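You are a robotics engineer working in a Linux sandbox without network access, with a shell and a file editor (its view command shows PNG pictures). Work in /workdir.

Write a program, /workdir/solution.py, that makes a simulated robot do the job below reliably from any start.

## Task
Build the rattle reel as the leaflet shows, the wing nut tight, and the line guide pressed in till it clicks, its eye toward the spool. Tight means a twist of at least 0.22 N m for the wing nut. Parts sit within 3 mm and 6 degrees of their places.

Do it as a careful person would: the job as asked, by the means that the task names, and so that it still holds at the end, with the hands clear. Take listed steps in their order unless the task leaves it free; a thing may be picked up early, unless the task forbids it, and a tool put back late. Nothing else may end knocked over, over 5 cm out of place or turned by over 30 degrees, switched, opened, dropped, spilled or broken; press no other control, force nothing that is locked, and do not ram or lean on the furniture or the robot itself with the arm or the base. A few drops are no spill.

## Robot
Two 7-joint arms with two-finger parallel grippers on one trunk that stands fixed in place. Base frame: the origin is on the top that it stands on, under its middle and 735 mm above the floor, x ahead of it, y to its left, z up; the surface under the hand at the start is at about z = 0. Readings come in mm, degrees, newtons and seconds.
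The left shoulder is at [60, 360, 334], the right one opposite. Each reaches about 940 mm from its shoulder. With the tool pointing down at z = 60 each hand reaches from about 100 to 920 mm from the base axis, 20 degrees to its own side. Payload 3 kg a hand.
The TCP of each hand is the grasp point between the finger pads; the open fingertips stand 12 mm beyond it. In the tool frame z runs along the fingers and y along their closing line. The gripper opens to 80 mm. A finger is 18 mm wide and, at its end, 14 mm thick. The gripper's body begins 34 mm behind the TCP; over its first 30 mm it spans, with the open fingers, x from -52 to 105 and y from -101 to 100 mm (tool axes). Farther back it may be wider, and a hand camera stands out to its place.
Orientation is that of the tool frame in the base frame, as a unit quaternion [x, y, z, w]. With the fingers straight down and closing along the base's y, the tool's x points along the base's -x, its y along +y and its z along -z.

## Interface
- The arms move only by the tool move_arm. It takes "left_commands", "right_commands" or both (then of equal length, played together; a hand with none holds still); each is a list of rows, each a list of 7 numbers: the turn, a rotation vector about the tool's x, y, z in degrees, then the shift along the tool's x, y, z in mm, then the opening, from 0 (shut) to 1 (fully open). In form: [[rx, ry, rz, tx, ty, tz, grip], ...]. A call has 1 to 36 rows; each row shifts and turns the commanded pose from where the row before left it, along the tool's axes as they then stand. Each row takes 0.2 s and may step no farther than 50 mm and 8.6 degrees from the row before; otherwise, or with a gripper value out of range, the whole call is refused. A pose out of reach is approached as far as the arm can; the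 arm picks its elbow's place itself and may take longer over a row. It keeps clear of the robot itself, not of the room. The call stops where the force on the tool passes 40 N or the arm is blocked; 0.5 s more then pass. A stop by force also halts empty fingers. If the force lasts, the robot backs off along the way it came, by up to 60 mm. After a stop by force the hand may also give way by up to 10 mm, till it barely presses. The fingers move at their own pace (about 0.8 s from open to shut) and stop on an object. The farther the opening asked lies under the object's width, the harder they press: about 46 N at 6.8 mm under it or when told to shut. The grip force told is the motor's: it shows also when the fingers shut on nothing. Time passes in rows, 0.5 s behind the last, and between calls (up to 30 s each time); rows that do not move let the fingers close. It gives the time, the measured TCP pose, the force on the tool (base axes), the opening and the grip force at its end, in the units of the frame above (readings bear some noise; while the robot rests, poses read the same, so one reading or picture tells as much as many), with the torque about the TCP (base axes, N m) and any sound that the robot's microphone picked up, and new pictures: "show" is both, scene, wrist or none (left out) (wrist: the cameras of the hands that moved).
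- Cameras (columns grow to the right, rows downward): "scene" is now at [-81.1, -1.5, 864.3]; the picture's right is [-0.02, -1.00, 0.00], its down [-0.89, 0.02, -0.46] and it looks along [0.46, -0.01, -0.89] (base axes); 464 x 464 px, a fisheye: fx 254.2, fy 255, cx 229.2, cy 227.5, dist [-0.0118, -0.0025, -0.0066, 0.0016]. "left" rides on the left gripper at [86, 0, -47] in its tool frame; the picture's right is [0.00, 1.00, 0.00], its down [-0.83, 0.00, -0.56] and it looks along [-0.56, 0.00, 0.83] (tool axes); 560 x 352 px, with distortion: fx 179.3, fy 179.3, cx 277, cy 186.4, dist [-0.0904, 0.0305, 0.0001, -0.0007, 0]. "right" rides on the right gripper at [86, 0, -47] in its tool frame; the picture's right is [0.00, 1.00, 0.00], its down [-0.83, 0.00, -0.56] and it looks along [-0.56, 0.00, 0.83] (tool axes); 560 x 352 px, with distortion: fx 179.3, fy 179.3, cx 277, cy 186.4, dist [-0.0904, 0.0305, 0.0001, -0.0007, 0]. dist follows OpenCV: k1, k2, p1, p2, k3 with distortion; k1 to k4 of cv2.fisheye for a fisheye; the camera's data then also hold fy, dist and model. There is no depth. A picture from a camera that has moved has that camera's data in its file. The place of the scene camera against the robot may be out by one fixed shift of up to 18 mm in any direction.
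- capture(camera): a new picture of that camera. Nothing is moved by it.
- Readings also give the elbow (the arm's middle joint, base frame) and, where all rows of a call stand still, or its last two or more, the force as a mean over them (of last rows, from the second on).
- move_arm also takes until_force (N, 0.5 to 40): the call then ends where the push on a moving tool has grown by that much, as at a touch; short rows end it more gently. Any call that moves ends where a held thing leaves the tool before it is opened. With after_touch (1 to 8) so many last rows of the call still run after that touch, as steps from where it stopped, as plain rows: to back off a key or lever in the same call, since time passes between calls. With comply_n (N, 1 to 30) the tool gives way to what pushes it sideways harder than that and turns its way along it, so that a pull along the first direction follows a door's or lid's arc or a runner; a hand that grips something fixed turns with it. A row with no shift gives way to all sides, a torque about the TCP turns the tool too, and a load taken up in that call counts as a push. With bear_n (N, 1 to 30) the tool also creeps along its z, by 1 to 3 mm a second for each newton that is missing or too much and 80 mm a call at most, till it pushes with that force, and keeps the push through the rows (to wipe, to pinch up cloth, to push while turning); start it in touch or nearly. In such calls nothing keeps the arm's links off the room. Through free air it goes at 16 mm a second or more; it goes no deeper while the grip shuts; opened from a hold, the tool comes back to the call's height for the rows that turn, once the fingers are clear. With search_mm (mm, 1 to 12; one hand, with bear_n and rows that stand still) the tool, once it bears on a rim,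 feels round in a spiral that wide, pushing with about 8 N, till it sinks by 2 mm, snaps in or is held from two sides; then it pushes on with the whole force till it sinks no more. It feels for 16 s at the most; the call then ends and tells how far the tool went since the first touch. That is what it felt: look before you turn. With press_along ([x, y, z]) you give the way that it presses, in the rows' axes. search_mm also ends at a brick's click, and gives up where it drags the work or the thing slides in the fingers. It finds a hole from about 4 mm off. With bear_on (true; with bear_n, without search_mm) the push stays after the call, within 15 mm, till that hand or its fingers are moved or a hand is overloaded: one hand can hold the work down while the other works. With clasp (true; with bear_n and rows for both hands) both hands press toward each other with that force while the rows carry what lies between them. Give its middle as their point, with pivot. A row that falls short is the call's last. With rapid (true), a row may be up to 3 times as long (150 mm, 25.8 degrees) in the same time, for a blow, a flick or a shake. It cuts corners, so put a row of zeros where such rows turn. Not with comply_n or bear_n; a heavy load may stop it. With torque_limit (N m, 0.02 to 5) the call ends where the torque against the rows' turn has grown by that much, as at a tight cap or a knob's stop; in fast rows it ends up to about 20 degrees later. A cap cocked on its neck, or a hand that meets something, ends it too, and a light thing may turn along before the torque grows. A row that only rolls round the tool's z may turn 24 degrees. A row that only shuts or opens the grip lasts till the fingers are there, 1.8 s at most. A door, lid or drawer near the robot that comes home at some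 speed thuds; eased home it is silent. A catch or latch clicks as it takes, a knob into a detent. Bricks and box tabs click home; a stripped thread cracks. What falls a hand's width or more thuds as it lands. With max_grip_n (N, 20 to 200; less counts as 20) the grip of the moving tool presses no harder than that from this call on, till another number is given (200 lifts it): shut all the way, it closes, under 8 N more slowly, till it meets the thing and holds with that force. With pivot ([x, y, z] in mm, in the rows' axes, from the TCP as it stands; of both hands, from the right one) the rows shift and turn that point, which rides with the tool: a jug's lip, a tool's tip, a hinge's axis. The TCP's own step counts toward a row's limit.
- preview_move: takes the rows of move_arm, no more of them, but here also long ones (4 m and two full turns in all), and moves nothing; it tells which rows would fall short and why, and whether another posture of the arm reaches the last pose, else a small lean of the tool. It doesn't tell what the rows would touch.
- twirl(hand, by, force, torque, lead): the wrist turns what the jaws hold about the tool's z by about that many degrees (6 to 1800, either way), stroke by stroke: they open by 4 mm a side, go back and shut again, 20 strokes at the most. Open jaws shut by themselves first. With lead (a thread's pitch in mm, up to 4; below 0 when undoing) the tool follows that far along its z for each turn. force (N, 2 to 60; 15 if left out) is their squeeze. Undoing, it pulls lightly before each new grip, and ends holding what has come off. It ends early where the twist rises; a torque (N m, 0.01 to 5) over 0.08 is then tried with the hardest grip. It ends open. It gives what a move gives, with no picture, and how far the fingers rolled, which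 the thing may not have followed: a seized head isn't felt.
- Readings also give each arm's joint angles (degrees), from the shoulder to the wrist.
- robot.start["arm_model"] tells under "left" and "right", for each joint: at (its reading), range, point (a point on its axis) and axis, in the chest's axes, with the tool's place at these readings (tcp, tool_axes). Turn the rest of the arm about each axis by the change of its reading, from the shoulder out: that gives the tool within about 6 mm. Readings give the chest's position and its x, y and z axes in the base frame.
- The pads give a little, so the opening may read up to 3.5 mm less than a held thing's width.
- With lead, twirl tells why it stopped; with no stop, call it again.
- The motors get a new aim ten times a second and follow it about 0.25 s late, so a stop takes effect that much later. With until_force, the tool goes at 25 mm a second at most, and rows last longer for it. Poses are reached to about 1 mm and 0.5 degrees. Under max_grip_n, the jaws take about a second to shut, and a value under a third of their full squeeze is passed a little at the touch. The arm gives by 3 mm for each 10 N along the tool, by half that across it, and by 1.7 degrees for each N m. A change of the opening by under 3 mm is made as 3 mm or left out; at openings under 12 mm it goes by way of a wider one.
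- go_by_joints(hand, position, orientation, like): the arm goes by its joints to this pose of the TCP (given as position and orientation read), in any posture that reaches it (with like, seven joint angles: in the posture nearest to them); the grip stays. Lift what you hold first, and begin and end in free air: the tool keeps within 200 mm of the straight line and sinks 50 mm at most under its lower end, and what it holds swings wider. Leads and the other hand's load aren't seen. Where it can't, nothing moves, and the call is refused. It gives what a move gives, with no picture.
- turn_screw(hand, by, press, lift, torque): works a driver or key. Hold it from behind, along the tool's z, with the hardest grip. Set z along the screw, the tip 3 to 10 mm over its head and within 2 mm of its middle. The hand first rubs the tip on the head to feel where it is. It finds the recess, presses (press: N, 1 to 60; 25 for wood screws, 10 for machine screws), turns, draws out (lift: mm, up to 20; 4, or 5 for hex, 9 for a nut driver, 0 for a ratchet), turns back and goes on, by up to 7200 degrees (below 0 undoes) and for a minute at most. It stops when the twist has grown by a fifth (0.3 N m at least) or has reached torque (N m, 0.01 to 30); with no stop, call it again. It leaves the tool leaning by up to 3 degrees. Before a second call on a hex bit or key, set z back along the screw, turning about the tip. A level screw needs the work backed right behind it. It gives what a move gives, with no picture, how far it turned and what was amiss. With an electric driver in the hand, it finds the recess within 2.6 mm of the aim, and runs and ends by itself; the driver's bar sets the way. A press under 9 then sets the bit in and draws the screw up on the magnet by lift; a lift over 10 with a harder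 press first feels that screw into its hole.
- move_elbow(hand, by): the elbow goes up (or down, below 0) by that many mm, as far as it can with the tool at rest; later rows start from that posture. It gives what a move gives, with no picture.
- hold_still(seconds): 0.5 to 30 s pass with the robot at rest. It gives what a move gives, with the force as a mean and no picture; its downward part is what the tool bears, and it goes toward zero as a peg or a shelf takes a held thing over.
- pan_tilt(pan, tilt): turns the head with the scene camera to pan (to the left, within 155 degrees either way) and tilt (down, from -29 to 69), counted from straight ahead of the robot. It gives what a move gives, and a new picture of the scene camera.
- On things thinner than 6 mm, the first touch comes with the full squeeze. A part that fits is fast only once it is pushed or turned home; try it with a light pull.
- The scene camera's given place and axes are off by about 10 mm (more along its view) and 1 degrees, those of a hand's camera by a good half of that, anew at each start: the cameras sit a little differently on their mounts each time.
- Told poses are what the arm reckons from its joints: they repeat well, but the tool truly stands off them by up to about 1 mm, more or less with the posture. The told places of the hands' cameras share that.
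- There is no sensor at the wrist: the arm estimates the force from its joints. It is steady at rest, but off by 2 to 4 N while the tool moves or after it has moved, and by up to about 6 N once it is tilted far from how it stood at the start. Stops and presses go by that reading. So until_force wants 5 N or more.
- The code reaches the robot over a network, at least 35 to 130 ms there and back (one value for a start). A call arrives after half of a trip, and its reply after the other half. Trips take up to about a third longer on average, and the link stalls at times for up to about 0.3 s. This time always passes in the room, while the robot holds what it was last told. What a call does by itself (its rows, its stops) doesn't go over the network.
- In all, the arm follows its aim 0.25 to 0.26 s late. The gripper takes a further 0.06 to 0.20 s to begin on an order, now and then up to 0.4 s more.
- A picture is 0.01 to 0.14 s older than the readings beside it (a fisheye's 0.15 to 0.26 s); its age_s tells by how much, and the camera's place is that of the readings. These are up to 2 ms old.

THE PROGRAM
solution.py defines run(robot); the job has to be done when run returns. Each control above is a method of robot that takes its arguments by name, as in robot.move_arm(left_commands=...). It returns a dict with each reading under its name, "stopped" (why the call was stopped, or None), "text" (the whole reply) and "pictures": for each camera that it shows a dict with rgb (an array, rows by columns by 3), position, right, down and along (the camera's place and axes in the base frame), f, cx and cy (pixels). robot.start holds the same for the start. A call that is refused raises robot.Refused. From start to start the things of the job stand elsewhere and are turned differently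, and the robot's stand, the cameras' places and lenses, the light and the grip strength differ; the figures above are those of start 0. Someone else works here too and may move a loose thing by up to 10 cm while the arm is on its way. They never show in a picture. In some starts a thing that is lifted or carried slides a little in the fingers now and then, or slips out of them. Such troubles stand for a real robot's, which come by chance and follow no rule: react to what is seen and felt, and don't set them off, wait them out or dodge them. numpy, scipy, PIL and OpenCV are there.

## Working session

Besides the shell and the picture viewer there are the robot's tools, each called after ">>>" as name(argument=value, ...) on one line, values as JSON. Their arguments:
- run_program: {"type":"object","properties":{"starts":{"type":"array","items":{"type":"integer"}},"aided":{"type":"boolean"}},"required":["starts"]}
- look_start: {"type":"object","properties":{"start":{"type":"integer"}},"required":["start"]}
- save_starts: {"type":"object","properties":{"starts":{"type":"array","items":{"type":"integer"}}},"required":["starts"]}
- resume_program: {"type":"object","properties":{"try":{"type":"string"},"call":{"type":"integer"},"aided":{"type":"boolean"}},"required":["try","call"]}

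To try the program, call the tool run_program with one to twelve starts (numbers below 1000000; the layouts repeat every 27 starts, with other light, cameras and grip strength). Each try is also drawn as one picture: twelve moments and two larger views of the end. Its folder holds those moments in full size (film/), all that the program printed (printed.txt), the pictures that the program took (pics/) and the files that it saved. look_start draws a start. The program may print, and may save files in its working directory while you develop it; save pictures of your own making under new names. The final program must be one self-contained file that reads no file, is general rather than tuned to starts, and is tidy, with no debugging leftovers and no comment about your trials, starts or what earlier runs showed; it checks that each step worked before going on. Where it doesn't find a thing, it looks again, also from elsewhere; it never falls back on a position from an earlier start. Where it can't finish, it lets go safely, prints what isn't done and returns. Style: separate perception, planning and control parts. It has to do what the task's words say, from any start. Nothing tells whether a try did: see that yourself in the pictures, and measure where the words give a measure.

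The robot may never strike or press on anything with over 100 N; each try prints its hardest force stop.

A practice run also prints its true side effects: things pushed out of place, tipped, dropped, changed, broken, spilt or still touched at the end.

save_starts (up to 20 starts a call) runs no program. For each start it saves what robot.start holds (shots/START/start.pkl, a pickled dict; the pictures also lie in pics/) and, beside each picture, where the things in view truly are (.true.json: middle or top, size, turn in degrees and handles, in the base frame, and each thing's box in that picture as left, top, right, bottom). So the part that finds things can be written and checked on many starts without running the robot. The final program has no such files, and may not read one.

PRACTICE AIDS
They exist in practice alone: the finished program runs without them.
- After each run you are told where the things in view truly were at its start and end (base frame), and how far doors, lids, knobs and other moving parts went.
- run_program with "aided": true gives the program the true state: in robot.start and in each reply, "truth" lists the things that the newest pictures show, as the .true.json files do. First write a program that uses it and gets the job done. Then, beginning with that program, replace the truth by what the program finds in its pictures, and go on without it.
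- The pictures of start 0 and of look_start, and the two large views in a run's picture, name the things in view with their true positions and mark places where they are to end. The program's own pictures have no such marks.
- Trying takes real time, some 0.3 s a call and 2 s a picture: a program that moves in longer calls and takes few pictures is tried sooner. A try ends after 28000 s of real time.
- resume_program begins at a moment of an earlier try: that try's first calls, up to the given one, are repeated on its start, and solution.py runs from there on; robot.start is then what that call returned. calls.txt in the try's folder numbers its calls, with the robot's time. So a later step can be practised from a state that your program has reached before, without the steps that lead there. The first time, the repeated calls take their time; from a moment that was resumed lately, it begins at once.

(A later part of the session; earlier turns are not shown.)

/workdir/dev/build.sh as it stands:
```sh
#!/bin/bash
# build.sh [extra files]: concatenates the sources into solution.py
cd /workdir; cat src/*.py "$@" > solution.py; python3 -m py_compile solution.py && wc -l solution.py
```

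```bash
cd /workdir && cat src/d_detect.py
```

```text
# ======================================================================================
# Perception: the board, the cameras' mounts and the parts
# ======================================================================================

# How well a shape has to agree with its picture.
GONE, FOUND, PLAIN, SURE = 0.18, 0.3, 0.5, 0.6


def top_view(view, frame, half, step, z):
    """The picture laid flat on level z of the frame: (colours, which cells are in view)."""
    xs, ys = np.meshgrid(np.arange(-half[0], half[0] + 1, step), np.arange(-half[1], half[1] + 1, step))
    pixels, inside = view.project(frame(np.c_[xs.ravel(), ys.ravel(), np.full(xs.size, z)]))
    return view.colours(pixels).reshape(*xs.shape, 3), inside.reshape(xs.shape)


def find_board(view):
    """The blue parts board in the head's picture, to about 2 cm, or None."""
    step, middle = 5.0, np.array([350.0, 0.0, 0.0])
    xs, ys = np.meshgrid(np.arange(-310, 311, step), np.arange(-170, 171, step))
    on_board = (np.abs(xs) < BOARD_HALF[0]) & (np.abs(ys) < BOARD_HALF[1])
    cells = np.c_[xs.ravel(), ys.ravel(), np.full(xs.size, BOARD_TOP + 3)]
    wood = (BOARD.distance(cells) < 1) | (BRACKET.distance(BRACKET_ON_BOARD.local(cells)) < 1)
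    pattern = np.where(on_board & ~wood.reshape(xs.shape), 1.0, -1.0).astype(np.float32)
    best = (-1.0, None)
    for yaw in range(0, 180, 2):
        frame = upright(middle, yaw)
        colours, inside = top_view(view, frame, (750, 750), step, BOARD_TOP)
        blueness = np.log((colours[:, :, 2].clip(0) + 8) / (colours[:, :, 0].clip(0) + 8))
        blue = (np.clip(blueness / 0.15, 0, 1) * inside).astype(np.float32)
        for flip in (0, 180):
            scores = cv2.matchTemplate(blue, pattern[::-1, ::-1] if flip else pattern, cv2.TM_CCORR)
            _, score, _, corner = cv2.minMaxLoc(scores / (pattern > 0).sum())
            if score > best[0]:
                best = (score, upright(frame([corner[0] * step - 440, corner[1] * step - 580, 0]), yaw + flip))
    return best[1] if best[0] > 0.35 else None


def seat_camera_on_fingers(views):
    """A first, rough correction of a hand camera's place from where it sees the fingers."""
    view = views[0]
    for reach, step, blur in ((16, 1.6, 2.0), (2, 0.5, 1.0)):
        shifts = grid(reach, step, np.eye(3))
        score = sum(scan([v], Body(finger_marks(v.opening), v.tool), shifts @ v.pose.R.T, blur=blur,
                         on_gripper=True) for v in views)
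        view.mount.error = view.mount.error @ Pose(-shifts[score.argmax()])


def calibrate(views, board, bracket):
    """Fixes a hand camera's mount and the places of board and bracket; gives the share matched."""
    seat_camera_on_fingers(views)
    for view in views:
        seen = board.at(board.pose)
        for reach, step, blur in ((51, 3.0, 2.5), (4, 1.0, 1.0)):
            shifts = grid(reach, step)
            score = scan([view], seen, shifts, blur=blur)
            score += scan([view], bracket.at(seen.pose @ BRACKET_ON_BOARD), shifts, blur=blur)
            seen.pose = seen.pose.shifted(shifts[score.argmax()])
        view.drift = board.pose.p - seen.pose.p
    offset = np.median([view.drift for view in views], axis=0)
    board.pose = board.pose.shifted(-offset)
    for view in views:
        view.drift = np.zeros(3)
    loose = (5, 5, 2, 0, 0, 2)
    fit(views, [(board, loose)], reaches=(9, 7, 6, 5, 4, 3), mount=(3, 3, 3, 1, 1, 1), drift=0.1)
    bracket.pose = board.pose @ BRACKET_ON_BOARD
    return fit(views, [(board, loose), (bracket, loose)], reaches=(3, 2.5, 2, 1.5, 1.5),
               mount=(3, 3, 3, 1, 1, 1), drift=0.2)


def locate_leaflet(views, scene):
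    shifts = grid(48, 3.0, scene.board.pose.R.T[:2])
    tries = [scene.leaflet.at(scene.leaflet.pose.turned(turn(EZ, yaw))) for yaw in range(-6, 7)]
    scores = np.array([scan(views, body, shifts, [scene.board], blur=1.5) for body in tries])
    best, shift = np.unravel_index(scores.argmax(), scores.shape)
    if scores.max() > 0.4:
        scene.leaflet.pose = tries[best].pose.shifted(shifts[shift])
        fit(views, [(scene.leaflet, (5, 5, 0, 1, 0, 2), scene.leaflet.pose)], [scene.board])


def learn_board_colour(views, scene):
    points = scene.board.pose(grid(130, 13, (2 * EX, EY)) + (BOARD_TOP + 1) * EZ)
    tones = [view.colours(view.project(points[view.sees(points, scene.solids())])[0], view.tones) for view in views]
    views[0].mount.board_colour = np.median(np.vstack(tones), axis=0)


def overlap(views, body, others):
    """How much of the body's outline has its colour, and how well outline and patch cover each other, 0 to 1."""
    common = inner = either = 0.0
    for view in views:
        pixels, inside = view.project(body.pose(body.shape.corners))
        if inside.mean() > 0.5:
            low, high = pixels.min(0), pixels.max(0)
            ticks = [np.linspace(a - 0.3 * (b - a), b + 0.3 * (b - a), 40) for a, b in zip(low, high)]
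            pixels = np.stack(np.meshgrid(*ticks), -1).reshape(-1, 2)
            rays, depth = view.rays(pixels), np.linalg.norm(body.middle - view.eye)
            depths = np.minimum(depth, (body.lowest + 3 - view.eye[2]) / np.minimum(rays[:, 2], -1e-3))
            seen = view.sees(view.eye + rays * depths[:, None], others, 1.0)
            covered = body.hides(view.eye, view.eye + 2 * depth * rays[seen])
            like = view.colours(pixels[seen], view.likeness(body.name))[:, 0].clip(0, 1)
            common += (like * covered).sum()
            inner += covered.sum()
            either += np.maximum(like, covered).sum() + 0.1 * (~seen).sum()
    return common / max(inner, 40.0), common / max(either, 100.0)


def in_sight(view, body, others):
    """Whether the view has a fair share of the body's edges."""
    bare = visible_edges(view, body, on_gripper=True)[0]
    return len(visible_edges(view, body, others)[0]) > max(0.4 * len(bare), 20)


def settle(views, body, others, sigmas, reach=0.0):
    """Lays the body on its picture from up to reach mm off; gives how well it agrees there, 0 to 1."""
    if reach:
        shifts = grid(reach, reach / 5)
        body.pose = body.pose.shifted(shifts[scan(views, body, shifts, others).argmax()])
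    share = fit(views, [(body, sigmas, Pose(body.middle))], others, reaches=(4, 3, 2, 1.5))
    coloured, covered = overlap(views, body, others)
    if body.name in RODS:
        edges = [scan([view], body, grid(0.5, 0.5), others).max() for view in views if in_sight(view, body, others)]
        edges += [0.25] * (len(edges) < 2)
        return float((0.8 * (np.mean(edges) + min(edges)) - 0.15) * min(6 * coloured, 1))
    return float(np.sqrt(share * covered))


def nearest_views(views, point, others):
    seeing = [view for view in views if view.sees(point[None], others)[0]]
    return sorted(seeing, key=lambda view: np.linalg.norm(view.eye - point))[:3]


def colour_peaks(views, name, scene, frame, half, most):
    """Places within the area round the frame where the part's colour stands on the table in all views."""
    step, shape = 3.0, SHAPES[name]
    xs, ys = np.meshgrid(np.arange(-half[0], half[0] + 1, step), np.arange(-half[1], half[1] + 1, step))
    points = frame(np.c_[xs.ravel(), ys.ravel(), np.zeros(xs.size)])
    size = np.ptp(shape.corners, axis=0)
    points[:, 2] = scene.ground(points) + min(size.min() / 2, 8.0)
    total, count = np.zeros(xs.size), np.zeros(xs.size)
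    for view in views:
        seen = view.sees(points, scene.solids(), 1.0)
        seen[seen] = view.sees(points[seen], [scene.stand, scene.leaflet, Body(MASTS, Pose())], 6.0)
        total[seen] += view.colours(view.project(points[seen])[0], view.likeness(name))[:, 0]
        count += seen
    colour = (total / (count + 0.3)).reshape(xs.shape)
    blur = np.median(size) / 4 / step
    merit = cv2.GaussianBlur(colour, (0, 0), blur) - cv2.GaussianBlur(colour, (0, 0), 4 * blur)
    peaks = np.flatnonzero((merit >= cv2.dilate(merit, np.ones((int(4 * blur) | 3,) * 2))) & (merit > 0.1))
    return points[peaks[np.argsort(-merit.ravel()[peaks])][:most]]


def edge_peaks(views, name, scene, frame, half, most):
    """Places within the area round the frame where the edges of a rod show, standing or lying."""
    shape, others, tile, found = SHAPES[name], scene.solids(), 32, []
    turns = [np.eye(3), *(turn(EZ, yaw) @ LYING[name] for yaw in range(0, 180, 12))]
    for x, y in itertools.product(*(np.arange(-reach, reach + 1, tile) for reach in half)):
        place, shifts = frame([x, y, 0]), grid(tile / 2, 2.0)
        levels = scene.ground(place + shifts)
        place[2], shifts[:, 2] = levels.max(), levels - levels.max()
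        seeing = nearest_views(views, place + 8 * EZ, others)
        if len(seeing) >= min(len(views), 2):
            for R in turns:
                scores = scan(seeing, Body(shape, resting(shape, place, R)), shifts, most=50)
                found.append((scores.max(), place + shifts[scores.argmax()]))
    places = []
    for _, place in sorted(found, key=lambda item: -item[0]):
        if len(places) < most and all(np.linalg.norm(place - other) > 15 for other in places):
            places.append(place)
    return places


def stances(name, place, scene):
    """The ways in which the part may rest with its middle over the place: lists of poses, with sigmas."""
    shape = SHAPES[name]
    foot = shape.corners[shape.corners[:, 2] < 1.5] * [1, 1, 0]
    level = np.median(scene.ground(place + 0.4 * foot))
    slope = np.linalg.lstsq(np.c_[foot[:, :2], np.ones(len(foot))], scene.ground(place + foot), rcond=None)[0]
    place = np.array([*place[:2], level])
    spins = [turn(EZ, yaw) for yaw in range(0, PERIODS.get(name, 1), 6 if "half" in name else 12)]
    yield [resting(shape, place, R) for R in spins], (3, 3, 0.5, 0.7, 0.7, 6)
    if "half" in name and 0.03 < np.hypot(*slope[:2]) < 0.4:
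        tipped = turn_between(EZ, unit([-slope[0], -slope[1], 1]))
        yield [Pose([*resting(shape, place, tipped).p[:2], slope[2] + 1], tipped @ R) for R in spins], (4, 4, 3, 5, 5, 6)
    if name == "wing nut" and any(body.distance(place + 3 * EZ + grid(20, 2)).min() < 0 for body in scene.solids()):
        yield [resting(shape, place, turn(EZ, yaw) @ turn(EY, 20)) for yaw in range(0, 360, 15)], (3, 3, 2, 8, 8, 8)
    if name in RODS:
        yield [resting(shape, place, turn(EZ, yaw) @ LYING[name]) for yaw in range(0, 180, 8)], (3, 3, 1.5, 4, 4, 10)
        yield [Pose(place + (tilt / 10 - 4) * EZ, turn(EZ, yaw) @ turn(EX, tilt)) for tilt in (10, 20, 34, 48, 62, 76)
               for yaw in range(0, 360, 20 if tilt < 30 else 10)], (3, 3, 3, 6, 6, 6)
    elif name in LYING:
        yield [resting(shape, place, turn(EZ, yaw) @ LYING[name]) for yaw in range(0, 360, 15)], (3, 3, 0.5, 1, 1, 10)


def can_rest(rod, scene):
    """Whether a rod can stay so: it cuts through nothing, and if it leans, it has a rest or stands in a hole."""
    axis = rod.pose(np.outer(np.linspace(0.1, 1.9, 19), rod.shape.middle))
    axis = axis[np.argsort(axis[:, 2])]
    gaps = np.min([body.distance(axis) for body in scene.solids()], 0)
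    in_hole = rod.lowest < scene.ground(axis[:1])[0] - 2
    propped = in_hole or gaps[6:].min() < 10 or not 8 < rod.pose.tilt < 80
    return propped and gaps[4 * in_hole:].min() > 1.0 and scene.stand.distance(axis).min() > 20


def recognise(views, name, place, scene):
    """The likeliest pose of such a part at about this place: (agreement, body)."""
    others, found = scene.solids(), []
    views = nearest_views(views, np.array([*place[:2], scene.ground(place[None])[0] + 10]), others)
    shifts = grid(*((12, 2.0) if "half" in name else (9, 1.5) if name in RODS else (6, 1.2)))
    for poses, sigmas in stances(name, place, scene):
        bodies = [Body(SHAPES[name], pose, name) for pose in poses]
        scores = np.array([sum((scan([view], body, shifts, others, most=150) for view in views), np.zeros(len(shifts)))
                           for body in bodies])
        for k in np.argsort(-scores.max(1))[:3]:
            bodies[k].pose = bodies[k].pose.shifted(shifts[scores[k].argmax()])
            agreement = settle(views, bodies[k], others, sigmas)
            found.append((agreement * (name not in RODS or can_rest(bodies[k], scene)), bodies[k]))
    return max(found, key=lambda item: item[0])


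def refit_held(view, held, grip, others, margin):
    """Finds how a part sits in the fingers now; it counts as slid where that matches better by the margin."""
    def pinch(body):
        across = view.tool.R[:, 1]
        return Pose(body.pose(grip.pinch), np.c_[unit(np.cross(across, -body.pose.axis)), across, -body.pose.axis])

    def refit(body):
        if body.name in ("red half", "cream half", "guide"):
            yaws = np.arange(-28, 29, 2) * (1.5 if body.name == "guide" else 1.0)
            turned = [body.at(body.pose @ Pose(R=turn(EZ, yaw))) for yaw in yaws]
            scores = np.array([scan([view], other, grid(1, 1), others, most=600).max() for other in turned])
            body = turned[(scores - 0.002 * np.abs(yaws)).argmax()]
        spin = 2.0 * (body.name in PERIODS)
        return fit([view], [(body, (0.5, 0.3, 1.0, 0.5, 2.0, spin), pinch(body))], others), body

    frame, tips = pinch(held), np.arange(-42, 43, 3)
    share, best = refit(held.at(held.pose))
    if share < SURE:
        shifts = grid(10, 1.0, (0.7 * frame.R[:, 0], frame.R[:, 2]))
        tries = [held.at(held.pose.turned(turn(frame.R[:, 1], tip), frame.p)) for tip in tips]
        scores = np.array([scan([view], body, shifts, others) for body in tries])
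        scores -= 0.004 * np.linalg.norm(shifts, axis=1) + 0.002 * np.abs(tips)[:, None]
        likeliest = np.argsort(-scores.max(1))[:3]
        slid = [refit(tries[k].at(tries[k].pose.shifted(shifts[scores[k].argmax()]))) for k in likeliest]
        share, best = max([(share + margin, best), *slid], key=lambda item: item[0])
    held.pose = best.pose
    return share


class Scene:
    """What the robot knows to stand on the table."""

    AREA = (400, 300)

    def __init__(self, board_pose):
        self.board = Body(BOARD, board_pose, "board")
        self.bracket = Body(BRACKET, board_pose @ BRACKET_ON_BOARD, "bracket")
        self.leaflet = Body(LEAFLET, board_pose @ LEAFLET_BEHIND_BOARD, "leaflet")
        self.stand = Body(STAND, Pose(), "stand")
        self.loose, self.built, self.empty_spots = [], [], []

    @property
    def axle(self):
        return self.bracket.pose([*AXLE_AT, 0])

    def solids(self, without=None):
        fixed = [self.board, self.bracket, self.leaflet, self.stand]
        return [body for body in fixed + self.loose + self.built if body is not without]

    def ground(self, points):
        """The height of the broad, level top that lies under each point."""
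        heights = np.zeros(len(points))
        for body in [self.board, self.bracket, *(b for b in self.built if "half" in b.name)]:
            for frame, *size in body.shape.boxes + body.shape.cylinders:
                q = np.abs((body.pose @ frame).local(points))[:, :2]
                if len(size) == 2:
                    on = (np.hypot(*q.T) < size[0]) & (size[0] > 20)
                else:
                    on = (q < size[0][:2]).all(1) & (size[0][:2].min() > 10)
                heights[on] = np.maximum(heights[on], body.pose(frame.p)[2] + np.atleast_1d(size[-1])[-1])
        return heights

    def register(self, view, focus, held):
        """Shifts the view till the fixed things, above all near the focus, lie on their pictures.

        The bracket has some play on the board: a look at it follows that, with all that it carries.
        """
        before = self.bracket.pose
        play = np.array([0.5, 0.5, 0, 0, 0, 0.25]) * (np.linalg.norm((focus - before.p)[:2]) < 75)
        fit([view], [(self.board, np.zeros(6)), (self.bracket, play)], self.solids() + held,
            reaches=(3, 2, 1.5, 1.5), drift=0.5, focus=focus)
        for body in self.built:
            body.pose = self.bracket.pose @ before.inverse() @ body.pose

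    def fitted(self, name):
        return next(body for body in [self.bracket, *self.built] if body.name == name)

    def refit_spool(self, views, held=(), focus=None):
        """Follows the red half, which has some play and can turn on its bushing, with all that it carries."""
        red = self.fitted("red half")
        rungs = [body for body in self.built if body.name == "rung"]
        spool = Body(spool_shape(11, 44, BELL_PINS, [red.pose.local(rung.pose.p)[:2] for rung in rungs]), red.pose)
        others = [body for body in self.solids(red) if body not in rungs]
        fit(views, [(spool, (0.3, 0.3, 0.2, 0, 0, 3))], [*others, *held], focus=focus)
        change = spool.pose @ red.pose.inverse()
        for body in self.built[self.built.index(red):]:
            body.pose = change @ body.pose

    def follow_down(self, view, half, seat):
        """Finds a half that was let go on its way to the seat: it may have sunk, and turned a little."""
        shifts = np.outer(np.arange(-1.0, half.pose.p[2] - seat.p[2] + 4), EZ)
        tries = [half.at(upright(seat.p, seat.yaw + spin)) for spin in range(-28, 29, 2)]
        scores = np.array([scan([view], body, shifts, self.solids(), most=600) for body in tries])
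        best, shift = np.unravel_index(scores.argmax(), scores.shape)
        half.pose = tries[best].pose.shifted(shifts[shift])
        fit([view], [(half, (0.3, 0.3, 1.0, 0.5, 0.5, 2))], self.solids())

    def refit_nut(self, view, height):
        """Follows the wing nut, which has been turned down to about this height."""
        nut = self.fitted("wing nut")
        tries = [nut.at(upright([*nut.pose.p[:2], height], yaw)) for yaw in range(0, 180, 4)]
        nut.pose = max(tries, key=lambda body: scan([view], body, grid(1, 1), self.solids(nut)).max()).pose
        fit([view], [(nut, (0.3, 0.3, 1.0, 0, 0, 3))], self.solids(nut))

    def stance_of(self, views, rung):
        """A fitted rung as the views show it: upright, or leaning in its hole."""
        others, pivot = self.solids(rung), rung.pose([0, 0, 4])
        tries = [rung.at(rung.pose)] + [rung.at(rung.pose.turned(turn(toward(way), lean), pivot))
                                        for lean in (8, 13) for way in range(0, 360, 15)]
        scores = np.array([scan(views, body, grid(1, 1), others).max() for body in tries])
        tries = [tries[k] for k in {0, *np.argsort(-scores)[:2]}]
        shares = [fit(views, [(body, (0.5, 0.5, 0.5, 2, 2, 0), Pose(pivot))], others) for body in tries]
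        self.shares = shares
        return max(zip(shares, tries), key=lambda item: item[0] - 0.1 * (item[1].pose.tilt > 5))

    def doubt(self, body):
        """How much less a find counts on the board's printed label, or where a look or a pinch found nothing."""
        on_label = LABEL.distance(self.board.pose.local(body.middle[None]))[0] < 16
        return 0.15 * (on_label + sum(np.linalg.norm(body.middle - spot) < 12 for spot in self.empty_spots))

    def in_holder(self, part):
        return any(np.linalg.norm(self.board.pose(at) - part.pose.p) < 4 for at in HOLDERS.get(part.name, ()))

    def candidates(self, views, name, count, near=None, reach=130, least=FOUND):
        """What looks like a part of this name, anywhere or near a place: (agreement, body), the likeliest first."""
        frame, half = (self.board.pose, self.AREA) if near is None else (Pose(near), (reach, reach))
        places = list(colour_peaks(views, name, self, frame, half, count + 3))
        if name in RODS:
            views = [apart_from(view, self.solids()) for view in views]
            places += edge_peaks(views, name, self, frame, half, count + 3)
        found = [recognise(views, name, place, self) for place in places]
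        for at in HOLDERS.get(name, ()):
            body = Body(SHAPES[name], self.board.pose @ Pose(at), name)
            seeing = nearest_views(views, body.middle + 8 * EZ, self.solids())
            found.append((settle(seeing, body, self.solids(), (1, 1, 0.5, 0.7, 0.7, 3)) + 0.1, body))
        found, taken = [(agreement - self.doubt(body), body) for agreement, body in found], []
        self.found = found
        for agreement, body in sorted(found, key=lambda item: -item[0]):
            known = self.loose + [other for _, other in taken]
            if agreement > least and all(np.linalg.norm(body.middle - other.middle) > 12 for other in known):
                taken.append((agreement, body))
                if body.pose.tilt < 3.5:
                    body.pose = body.pose.turned(turn_between(body.pose.axis, EZ), body.middle)
        return taken[:count]

    def search(self, views, name, count=1, **where):
        """Takes the likeliest candidates into the scene as loose parts, and gives them."""
        parts = [body for _, body in self.candidates(views, name, count, **where)]
        self.loose += parts
        return parts

    def confirm(self, view, part):
        """Refits a loose part to a near view; tells whether it may still be there, which a pinch then settles."""
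        spin = 4 if part.name in PERIODS or part.pose.tilt > 45 else 0
        tip = 2.0 if 3 < part.pose.tilt < 45 else 0.2
        tries = {reach: part.at(part.pose) for reach in (0.0, 4.0)}
        scores = {reach: settle([view], body, self.solids(part), (3, 3, tip / 2, tip, tip, spin), reach)
                  for reach, body in tries.items()}
        reach = max(scores, key=lambda reach: scores[reach] - 0.015 * reach)
        self.agreement = agreement = scores[reach]
        if agreement < PLAIN and not self.in_holder(part):
            self.loose.remove(part)
            better = self.search([view], part.name, near=part.middle, reach=32, least=max(FOUND, agreement + 0.1))
            if better or agreement < GONE:
                return False
            self.loose.append(part)
        if agreement > GONE:
            part.pose = tries[reach].pose
        return True

    def shows(self, view, part):
        """Whether the view shows the fitted part in its place."""
        seen, others = part.at(part.pose), self.solids(part)
        self.count = len(visible_edges(view, part, others)[0])
        self.seen = seen
        self.share = share = fit([view], [(seen, (0.5, 0.5, 1.0, 1, 1, 3 * (part.name in PERIODS)))], others)
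        coloured = overlap([view], seen, others)[0]
        return (in_sight(view, part, others) and coloured > 0.1 and share + 0.2 * coloured > 0.56
                and np.linalg.norm(seen.middle - part.middle) < 3.0)

    def hanging(self, views, part):
        """The part where it hangs over its place, if the views show it there."""
        shifts = np.outer(np.arange(4.0, 100.0), EZ)
        seen = part.at(part.pose.shifted(shifts[scan(views, part, shifts, self.solids(part)).argmax()]))
        agreement = settle(views, seen, self.solids(part), (1, 1, 2, 3, 3, 3 * (part.name in PERIODS)))
        return seen if agreement > SURE and seen.middle[2] > part.middle[2] + 3.0 else None
```

```bash
cd /workdir && dev/build.sh dev/rec.py dev/x_dbg.py
```

```text
2557 solution.py
```

>>> run_program(starts=[143,139,144], aided=true)

```text
start 143: the program ran to its end; ended at 949 s after 559 calls; force stops 0; side effects: none; picture: runs/048_start143/film.png
truly, at the start (base frame, mm): spool spacer middle [298.0, -104.0, 18.0], turned 158.0 degrees; spool bushing middle [377.0, -111.0, 47.0], turned -45.0 degrees; red spool half middle [84.0, -117.0, 34.0], turned -75.0 degrees; cream spool half middle [210.0, 36.0, 24.0], turned -173.0 degrees; reel bell middle [499.0, -160.0, 21.0], turned -64.0 degrees; reel bell middle [651.0, -296.0, 9.0], turned -45.0 degrees; reel bell middle [573.0, -366.0, 9.0], turned -25.0 degrees; spool rung middle [451.0, -249.0, 42.0], turned -45.0 degrees; spool rung middle [487.0, -284.0, 42.0], turned -45.0 degrees; spool rung middle [522.0, -320.0, 42.0], turned -45.0 degrees; spool rung middle [490.0, -210.0, 42.0], turned -45.0 degrees; spool rung middle [525.0, -245.0, 42.0], turned -45.0 degrees; spool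 rung middle [561.0, -281.0, 42.0], turned -45.0 degrees; drag washer middle [419.0, -153.0, 22.0], turned -45.0 degrees; wing nut middle [215.0, -301.0, 7.0], turned 122.0 degrees; line guide middle [430.0, -411.0, 49.0], turned -45.0 degrees
truly, at the end (base frame, mm): red spool half middle [304.0, -215.0, 65.0], turned -48.0 degrees; cream spool half middle [304.0, -215.0, 99.0], turned 132.0 degrees; spool rung middle [267.0, -224.0, 73.0], turned -65.0 degrees; spool rung middle [341.0, -207.0, 73.0], turned -136.0 degrees; spool rung middle [316.0, -179.0, 73.0], turned -93.0 degrees; spool rung middle [279.0, -187.0, 73.0], turned -61.0 degrees; spool rung middle [330.0, -243.0, 73.0], turned -77.0 degrees; drag washer middle [303.0, -215.0, 113.0], turned 5.0 degrees; wing nut middle [304.0, -215.0, 125.0], turned 118.0 degrees; line guide middle [248.0, -158.0, 52.0], turned -45.0 degrees; reel leaflet middle [509.0, 19.0, 133.0], turned -42.0 degrees
  REACH 49 time: 91.9 | left_position: [214.2, -300.6, 149.9] | left_orientation: [0.477, 0.856, -0.17, -0.102] | left_wrist_force: [1.6, 0.7, 0.0] | left_wrist_torque: [-0.07, 0.26, 0.0] | left_width: 79.9 | left_grasp_for
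  STOP 49 [ 214.5 -301.4  148.5] reach
Trying again: the bell isn't where it was.
Trying again: the arm didn't get there with the bell.
  screwed True 2228 0.02
END call 559 t 949 short 32 0

start 139: the program ran to its end; ended at 851 s after 510 calls; force stops 0; side effects: none; picture: runs/048_start139/film.png
truly, at the start (base frame, mm): spool bushing middle [377.0, -111.0, 47.0], turned -45.0 degrees; red spool half middle [168.0, -266.0, 29.0], turned -48.0 degrees; cream spool half middle [267.0, -8.0, 24.0], turned 48.0 degrees; reel bell middle [619.0, -227.0, 9.0], turned 103.0 degrees; reel bell middle [395.0, -190.0, 21.0], turned 75.0 degrees; reel bell middle [523.0, -182.0, 21.0], turned 110.0 degrees; spool rung middle [451.0, -249.0, 42.0], turned -45.0 degrees; spool rung middle [487.0, -284.0, 42.0], turned -45.0 degrees; spool rung middle [522.0, -320.0, 42.0], turned -45.0 degrees; spool rung middle [490.0, -210.0, 42.0], turned -45.0 degrees; spool rung middle [525.0, -245.0, 42.0], turned -45.0 degrees; spool rung middle [561.0, -281.0, 42.0], turned -45.0 degrees; drag washer middle [419.0, -153.0, 22.0], turned -45.0 degrees; line guide middle [430.0, -411.0, 49.0], turned -45.0 degrees; reel leaflet middle [496.0, 23.0, 133.0], turned -46.0 degrees; orange cloth middle [659.0, -479.0, 22.0], its own corners [[566.0, -492.0, 13.0], [646.0, -501.0, 1.0], [671.0, -584.0, 20.0], [679.0, -371.0, 1.0]], 25% lying open
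truly, at the end (base frame, mm): red spool half middle [302.0, -215.0, 65.0], turned -43.0 degrees; cream spool half middle [302.0, -215.0, 99.0], turned 137.0 degrees; spool rung middle [293.0, -252.0, 73.0], turned -86.0 degrees; spool rung middle [266.0, -226.0, 73.0], turned -59.0 degrees; spool rung middle [338.0, -204.0, 73.0], turned -124.0 degrees; spool rung middle [311.0, -177.0, 73.0], turned -61.0 degrees; spool rung middle [274.0, -189.0, 73.0], turned -102.0 degrees; spool rung middle [330.0, -241.0, 73.0], turned -145.0 degrees; drag washer middle [302.0, -214.0, 113.0], turned -47.0 degrees; wing nut middle [303.0, -214.0, 125.0], turned 130.0 degrees; reel leaflet middle [496.0, 23.0, 133.0], turned -46.0 degrees
  screwed True 2231 -0.17
END call 510 t 851 short 13 0

start 144: the program ran to its end; ended at 863 s after 497 calls; force stops 0; side effects: none; picture: runs/048_start144/film.png
truly, at the start (base frame, mm): spool spacer middle [294.0, -387.0, 6.0], turned 127.0 degrees; spool bushing middle [377.0, -111.0, 47.0], turned -45.0 degrees; red spool half middle [125.0, -203.0, 30.0], turned -31.0 degrees; cream spool half middle [240.0, -7.0, 24.0], turned 134.0 degrees; reel bell middle [609.0, -371.0, 9.0], turned 37.0 degrees; reel bell middle [376.0, -475.0, 9.0], turned 100.0 degrees; reel bell middle [599.0, -268.0, 21.0], turned -101.0 degrees; spool rung middle [451.0, -249.0, 42.0], turned -45.0 degrees; spool rung middle [487.0, -284.0, 42.0], turned -45.0 degrees; spool rung middle [522.0, -320.0, 42.0], turned -45.0 degrees; spool rung middle [490.0, -210.0, 42.0], turned -45.0 degrees; spool rung middle [525.0, -245.0, 42.0], turned -45.0 degrees; spool rung middle [561.0, -281.0, 42.0], turned -45.0 degrees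; drag washer middle [419.0, -153.0, 22.0], turned -45.0 degrees; wing nut middle [250.0, -364.0, 10.0], turned -41.0 degrees; line guide middle [430.0, -411.0, 49.0], turned -45.0 degrees
truly, at the end (base frame, mm): red spool half middle [303.0, -214.0, 65.0], turned -48.0 degrees; cream spool half middle [302.0, -214.0, 99.0], turned 133.0 degrees; reel bell middle [297.0, -192.0, 64.0], turned -97.0 degrees; spool rung middle [265.0, -222.0, 73.0], turned -63.0 degrees; spool rung middle [340.0, -206.0, 73.0], turned -137.0 degrees; spool rung middle [314.0, -178.0, 73.0], turned -63.0 degrees; spool rung middle [277.0, -186.0, 73.0], turned -108.0 degrees; drag washer middle [303.0, -214.0, 113.0], turned 56.0 degrees; wing nut middle [304.0, -214.0, 125.0], turned -74.0 degrees; line guide middle [247.0, -157.0, 52.0], turned -47.0 degrees; reel leaflet middle [517.0, 11.0, 133.0], turned -42.0 degrees
  screwed True 2256 -0.01
END call 497 t 863 short 8 0
```

View /workdir/runs/048_start143/film.png

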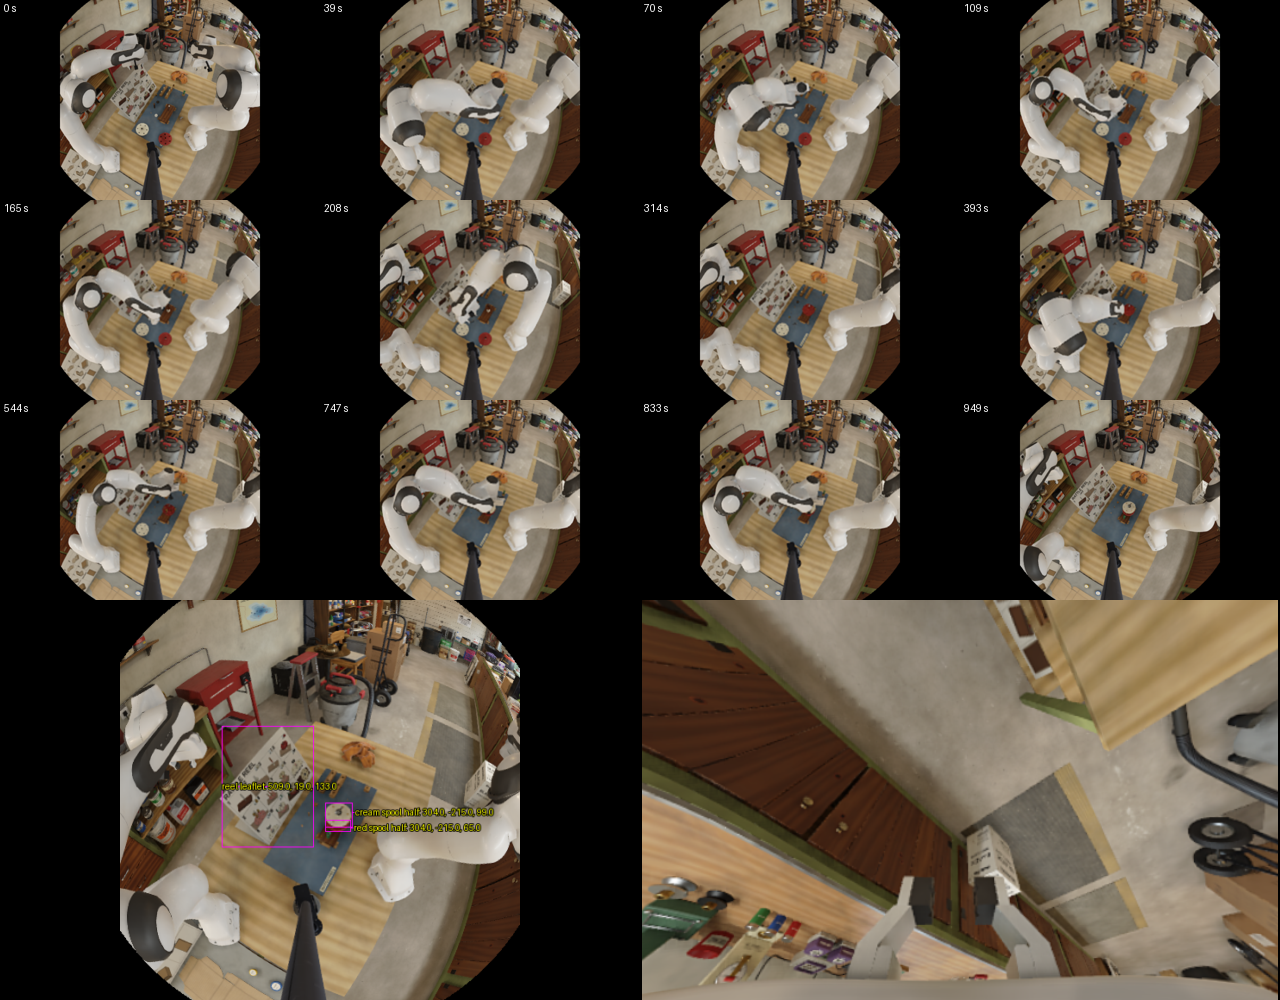

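```bash
cd /workdir && cut -c1-190 runs/048_start143/log.txt | head -80
```

```text
 search red half 7 [(np.float64(0.83), array([  84., -116.,   34.]), 0)]
 search cream half 7 [(np.float64(0.83), array([210.,  36.,  24.]), 0)]
 search bell 7 [(np.float64(0.61), array([ 651., -295.,    8.]), 0), (np.float64(0.53), array([ 573., -366.,    9.]), 0), (np.float64(0.5), array([ 498., -161.,   22.]), 0)]
 search bell 3 [(np.float64(0.47), array([ 498., -161.,   21.]), 0)]
 search spacer 7 [(np.float64(0.84), array([ 298., -104.,   19.]), 0), (np.float64(0.4), array([683., -94.,  12.]), 89)]
 search wing nut 7 [(np.float64(0.5), array([ 215., -301.,    8.]), 122), (np.float64(0.3), array([421., -24.,  11.]), 17)]
  REACH 49 time: 91.9 | left_position: [214.2, -300.6, 149.9] | left_orientation: [0.477, 0.856, -0.17, -0.102] | left_wrist_force: [1.6, 0.7, 0.0] | left_wrist_torque: [-0.07, 0.26, 0.0] | 
  STOP 49 [ 214.5 -301.4  148.5] reach
 search wing nut 2 [(np.float64(0.54), array([ 216., -302.,    8.]), 123)]
0 place_part spacer call 53 t 98 short 9
 take l c0.5 lean 0 hd -150>-150 fall 51 agr 0.92 moved [-0.  -0.1  0. ] w 23.0/24
 held 0.66 end 50.7 d [-0.2  0.1  0.1] [ 0.1  1.7 -0. ] off [-0.  -0.1 -0.8] 
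 seen True 0.95 n103 [0.2 0.3 0.2] true (array([-0.2,  0.4, -0.7]), 158.0, 0)
1 place_part bushing call 70 t 120 short 9
 take l c1.5 lean 0 hd -120>-120 fall 0 agr 0.46 moved [-0.1 -0.7 -0. ] w 11.3/12
 held 0.79 end 0.0 d [-0.3 -0.2 -0.6] [0.2 0.6 0. ] off [ 0.2 -0.5 -0.9] 
 seen True 0.88 n156 [-0.3 -0.2 -0. ] true (array([ 0.3,  1.3, -0.2]), -52.0, 0)
2 move_away wing nut call 87 t 145 short 9
 take ASIDE tilt 123>123 l c19.7 lean -30 hd 32>-90 fall 1 agr 0.55 moved [-0.3 -0.3 -0. ] w 39.8/41
2 move_away wing nut call 101 t 171 short 9
 take ASIDE tilt 123>123 l c14.5 lean 0 hd -91>-150 fall 0 agr 0.54 moved [ 0.2 -0.3  0. ] w 39.8/41
2 move_away wing nut call 115 t 191 short 9
 take ASIDE tilt 123>36 r c13.4 lean 31 hd -150>-0 fall 6 agr 0.50 moved [-0.2  1.7  0. ] w 39.8/41
 search wing nut 1 [(np.float64(0.77), array([227., -73.,  22.]), 0)]
2 place_part red half call 132 t 227 short 9
 take l c5.0 lean -20 hd -38>-7 fall 11 agr 0.74 moved [ 1.  -0.7 -0.1] w 21.1/22
 held 0.73 end 9.5 d [-0.1  0.   0.4] [-0.5  0.3 -0.7] off [ 0.1  0.1 -0.6] 
 seen True 0.80 n528 [-0.2  0.  -0.5] true (array([ 0.3,  0. , -0.7]), -44.0, 0)
3 place_part bell call 152 t 265 short 10
 search bell 1 []
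 take ASIDE tilt 0>0 r c0.6 lean 0 hd -27>30 fall 0 agr 0.45 moved [-1.1 -1.6  0. ] w 13.9/14
3 place_part bell call 168 t 304 short 10
 search bell 1 []
Trying again: the bell isn't where it was.
3 place_part bell call 177 t 319 short 13
 search bell 3 [(np.float64(0.46), array([ 318., -122.,   21.]), 0)]
 search bell 3 [(np.float64(0.54), array([ 317., -121.,   21.]), 0)]
 take l c2.5 lean -10 hd -133>-135 fall 0 agr 0.50 moved [-0.6 -0.2  0. ] w 13.2/14
Trying again: the arm didn't get there with the bell.
3 place_part bell call 216 t 379 short 20
 take l c6.3 lean 9 hd -180>15 fall 7 agr 0.58 moved [ 0.1 -0.1  0. ] w 13.4/14
 held 0.61 end 7.5 d [ 0.1 -0.1 -0.2] [-0.  -0.2  0. ] off [ 0.6 -0.2 -0.7] yaw 75.4
 seen True 0.47 n74 [-0.2  0.7 -0.3] true (array([-0.1,  1.8, -0. ]), 159.0, 0)
4 place_part bell call 249 t 412 short 32
 take r c3.0 lean -31 hd -15>105 fall 0 agr 0.56 moved [-0.3 -0.8 -0. ] w 13.0/14
 held 0.75 end 3.0 d [ 0.1  0.1 -0.9] [ 0. -1.  0.] off [-0.1 -0.5 -0.3] yaw 74.9
 seen True 0.55 n53 [ 0. -0.  0.] true (array([0.3, 0. , 0.2]), 77.0, 0)
5 place_part bell call 268 t 445 short 32
 take r c4.5 lean -10 hd 48>-15 fall 5 agr 0.50 moved [ 0.3 -0.6  0. ] w 13.2/14
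 held 0.62 end 5.5 d [-0.1 -0.  -0.3] [ 0.  -1.1  0. ] off [-0.1 -0.1 -0.3] yaw 74.8
 seen False 0.00 n0 [0. 0. 0.] true None
 seen True 0.46 n65 [ 0.1  0.3 -0. ] true (array([0.6, 0.3, 0.4]), -127.0, 0)
6 place_part rung call 291 t 475 short 32
 take l c0.7 lean 0 hd -15>-60 fall 0 agr 0.44 moved [ 0.6 -0.2  0. ] w 8.9/10
 held 0.79 end 3.0 d [ 0.2 -0.2 -0.7] [ 0.4  1.9 -0. ] off [ 0.2 -0.4 -1.3] yaw 74.5
 seen True 0.93 n96 [0.3 0.  1.2] true (array([ 0.5, -0.6,  0. ]), -91.0, 0)
7 place_part rung call 310 t 507 short 32
 take l c0.0 lean 0 hd -15>-30 fall 0 agr 0.41 moved [ 0.8 -0.6  0. ] w 8.9/10
 held 0.89 end 3.0 d [ 0.2 -0.1 -0.7] [-0.1  1.4  0. ] off [ 0.2 -0.5 -0.8] yaw 74.1
 seen True 0.93 n96 [0.5 0.1 1.5] true (array([ 1.3,  0.1, -0. ]), -61.0, 0)
8 place_part rung call 327 t 532 short 32
 take l c0.0 lean 0 hd 0>-16 fall 0 agr 0.40 moved [ 0.7 -0.1  0. ] w 8.9/10
 held 0.84 end 3.0 d [-0.1  0.  -1.7] [ 0.1  0.8 -0. ] off [ 0.2 -0.3 -1.1] yaw 73.7
 seen True 0.93 n96 [0.2 0.1 0.8] true (array([ 1.2,  0.6, -0.1]), -63.0, 0)
9 place_part rung call 344 t 556 short 32
 take l c0.2 lean 0 hd -0>-61 fall 0 agr 0.40 moved [ 0.5 -0.2  0. ] w 8.9/10
 held 0.78 end 3.0 d [ 0.1 -0.  -0.6] [ 0.4  2.  -0. ] off [-0.4 -0.4 -1.3] yaw 73.3
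 seen True 0.84 n96 [1.  0.3 0.8] true (array([2.1, 1.7, 0.2]), -109.0, 0)
10 place_part rung call 361 t 583 short 32
 take l c0.7 lean 9 hd -15>-47 fall 0 agr 0.29 moved [ 0.4 -0.5  0. ] w 8.9/10
 held 0.90 end 3.0 d [-0.1  0.  -0.9] [-0.   1.2  0. ] off [-0.3 -0.5 -1.2] yaw 75.4
 seen False 0.95 n35 [ 0.  -0.3  1.2] true (array([ 1. , -0.7,  0.5]), -75.0, 0)
 seen True 0.61 n96 [ 0.1 -0.8  0.4] true (array([ 0.3, -0.7,  0.5]), -75.0, 0)
11 place_part rung call 384 t 614 short 32
 take l c0.8 lean 9 hd -45>-135 fall 0 agr 0.32 moved [ 0.1 -0.2  0. ] w 8.9/10
 held 0.83 end 3.0 d [-0.  -0.  -0.9] [-0.1  1.5  0. ] off [-0.2 -0.7 -1.4] yaw 74.6
 seen True 0.84 n96 [ 0.4 -0.5  1.5] true (array([-0.6, -0.4,  0.4]), -135.0, 0)
12 place_part cream half call 401 t 638 short 32
  stance 0.73 1 2
  stance 0.91 1 2
```

```bash
cd /workdir && cat dev/x_drop.py; cat dev/rec.py; cat > dev/x_e.py <<'EOF'
SEED=1; DROPS={'spacer':1,'bushing':1,'bell':2,'rung':4,'washer':1,'wing nut':1,'guide':1}
EOF
dev/build.sh dev/rec.py dev/x_dbg.py dev/x_e.py dev/x_drop.py
```

```text
# ---- development: forced drops
_rng = np.random.default_rng(globals().get('SEED', 0)); _left = Counter(DROPS)
_drive = Rig.drive
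def _drop_drive(rig, arm, goal, then, floor):
    if arm.held is None or _left[arm.held.name] <= 0 or getattr(rig, 'no_drop', False): return _drive(rig, arm, goal, then, floor)
    for way in rig.ways(arm, arm.aim, arm.joints, goal, arm.cloud(), floor):
        if arm.can_follow(way):
            _left[arm.held.name] -= 1; rig.no_drop = True
            rows = arm.rows_through(way); k = int(_rng.integers(0, min(len(rows), 30))); rows = rows[:k + 2]
            for r, _ in rows[k:]: r[6] = (arm.width + 6) / 80
            arm.send([r for r, _ in rows]); arm.aim = rows[-1][1]; o = arm.opening; arm.set_opening(arm.grip.width + 8); arm.set_opening(0); arm.look()
            name = arm.held.name
            print(' DROP', name, k, arm.pose.p.round(), [(np.round(t['centre']), round(t['tilt'])) for t in arm.robot.truth if NAMES.get(t['name']) == name and not any(np.linalg.norm(b.middle - t['centre']) < 8 for b in rig.scene.loose + rig.scene.built if b.name == name)])
            return False
    return False
Rig.drive = _drop_drive
hook(Builder, 'fit_part', lambda B, *a: setattr(B.rig, 'no_drop', False))


# ---- development recorder
import pickle, time as _time
NAMES = {"spool spacer": "spacer", "spool bushing": "bushing", "red spool half": "red half", "cream spool half": "cream half", "reel bell": "bell", "spool rung": "rung", "drag washer": "washer", "wing nut": "wing nut", "line guide": "guide"}
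class Rec:
    def __init__(s, robot):
        s._r = robot; s.start = robot.start; s.Refused = robot.Refused; s.n = 0; s.truth = robot.start.get("truth"); s.last = robot.start; s.spent = {}; s.previews = []; s.short = 0
    def __getattr__(s, name):
        f = getattr(s._r, name)
        def call(*a, **k):
            t = _time.time(); r = f(*a, **k); s.n += 1
            key = name + ('+pic' if r.get('pictures') else ''); c = s.spent.setdefault(key, [0, 0.]); c[0] += 1; c[1] += _time.time() - t
            if r.get("truth"): s.truth = r["truth"]
            if name == 'preview_move':
                h = list(k)[0][:-9]; s.previews.append((h, s.last[h + '_position'], s.last[h + '_orientation'], s.last[h + '_joint angles'], list(k.values())[0], r['text'])); s.short += 'fall short' in r['text']
            elif 'time' in r:
                s.last = r
                odd = [l for l in r['text'].split('\n') if l and not l.startswith(('left', 'right', 'time', 'chest', 'head', 'stopped in', 'stops so far'))]
                if odd: log('  ODD', s.n, odd, [q for q in r if not q.startswith(('left', 'right', 'time', 'chest', 'head', 'stopped', 'text', 'truth', 'pictures'))])
                if 'out of reach' in r['text']: print('  REACH', s.n, r['text'][:200].replace('\n', ' | '))
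            return r
        return call
def pack(view, **k):
    return dict(jpg=cv2.imencode('.png', view.rgb)[1], focal=view.focal, centre=view.centre, dist=view.dist, tool=(view.tool.p, view.tool.R), opening=view.opening, **k)
2576 solution.py
```

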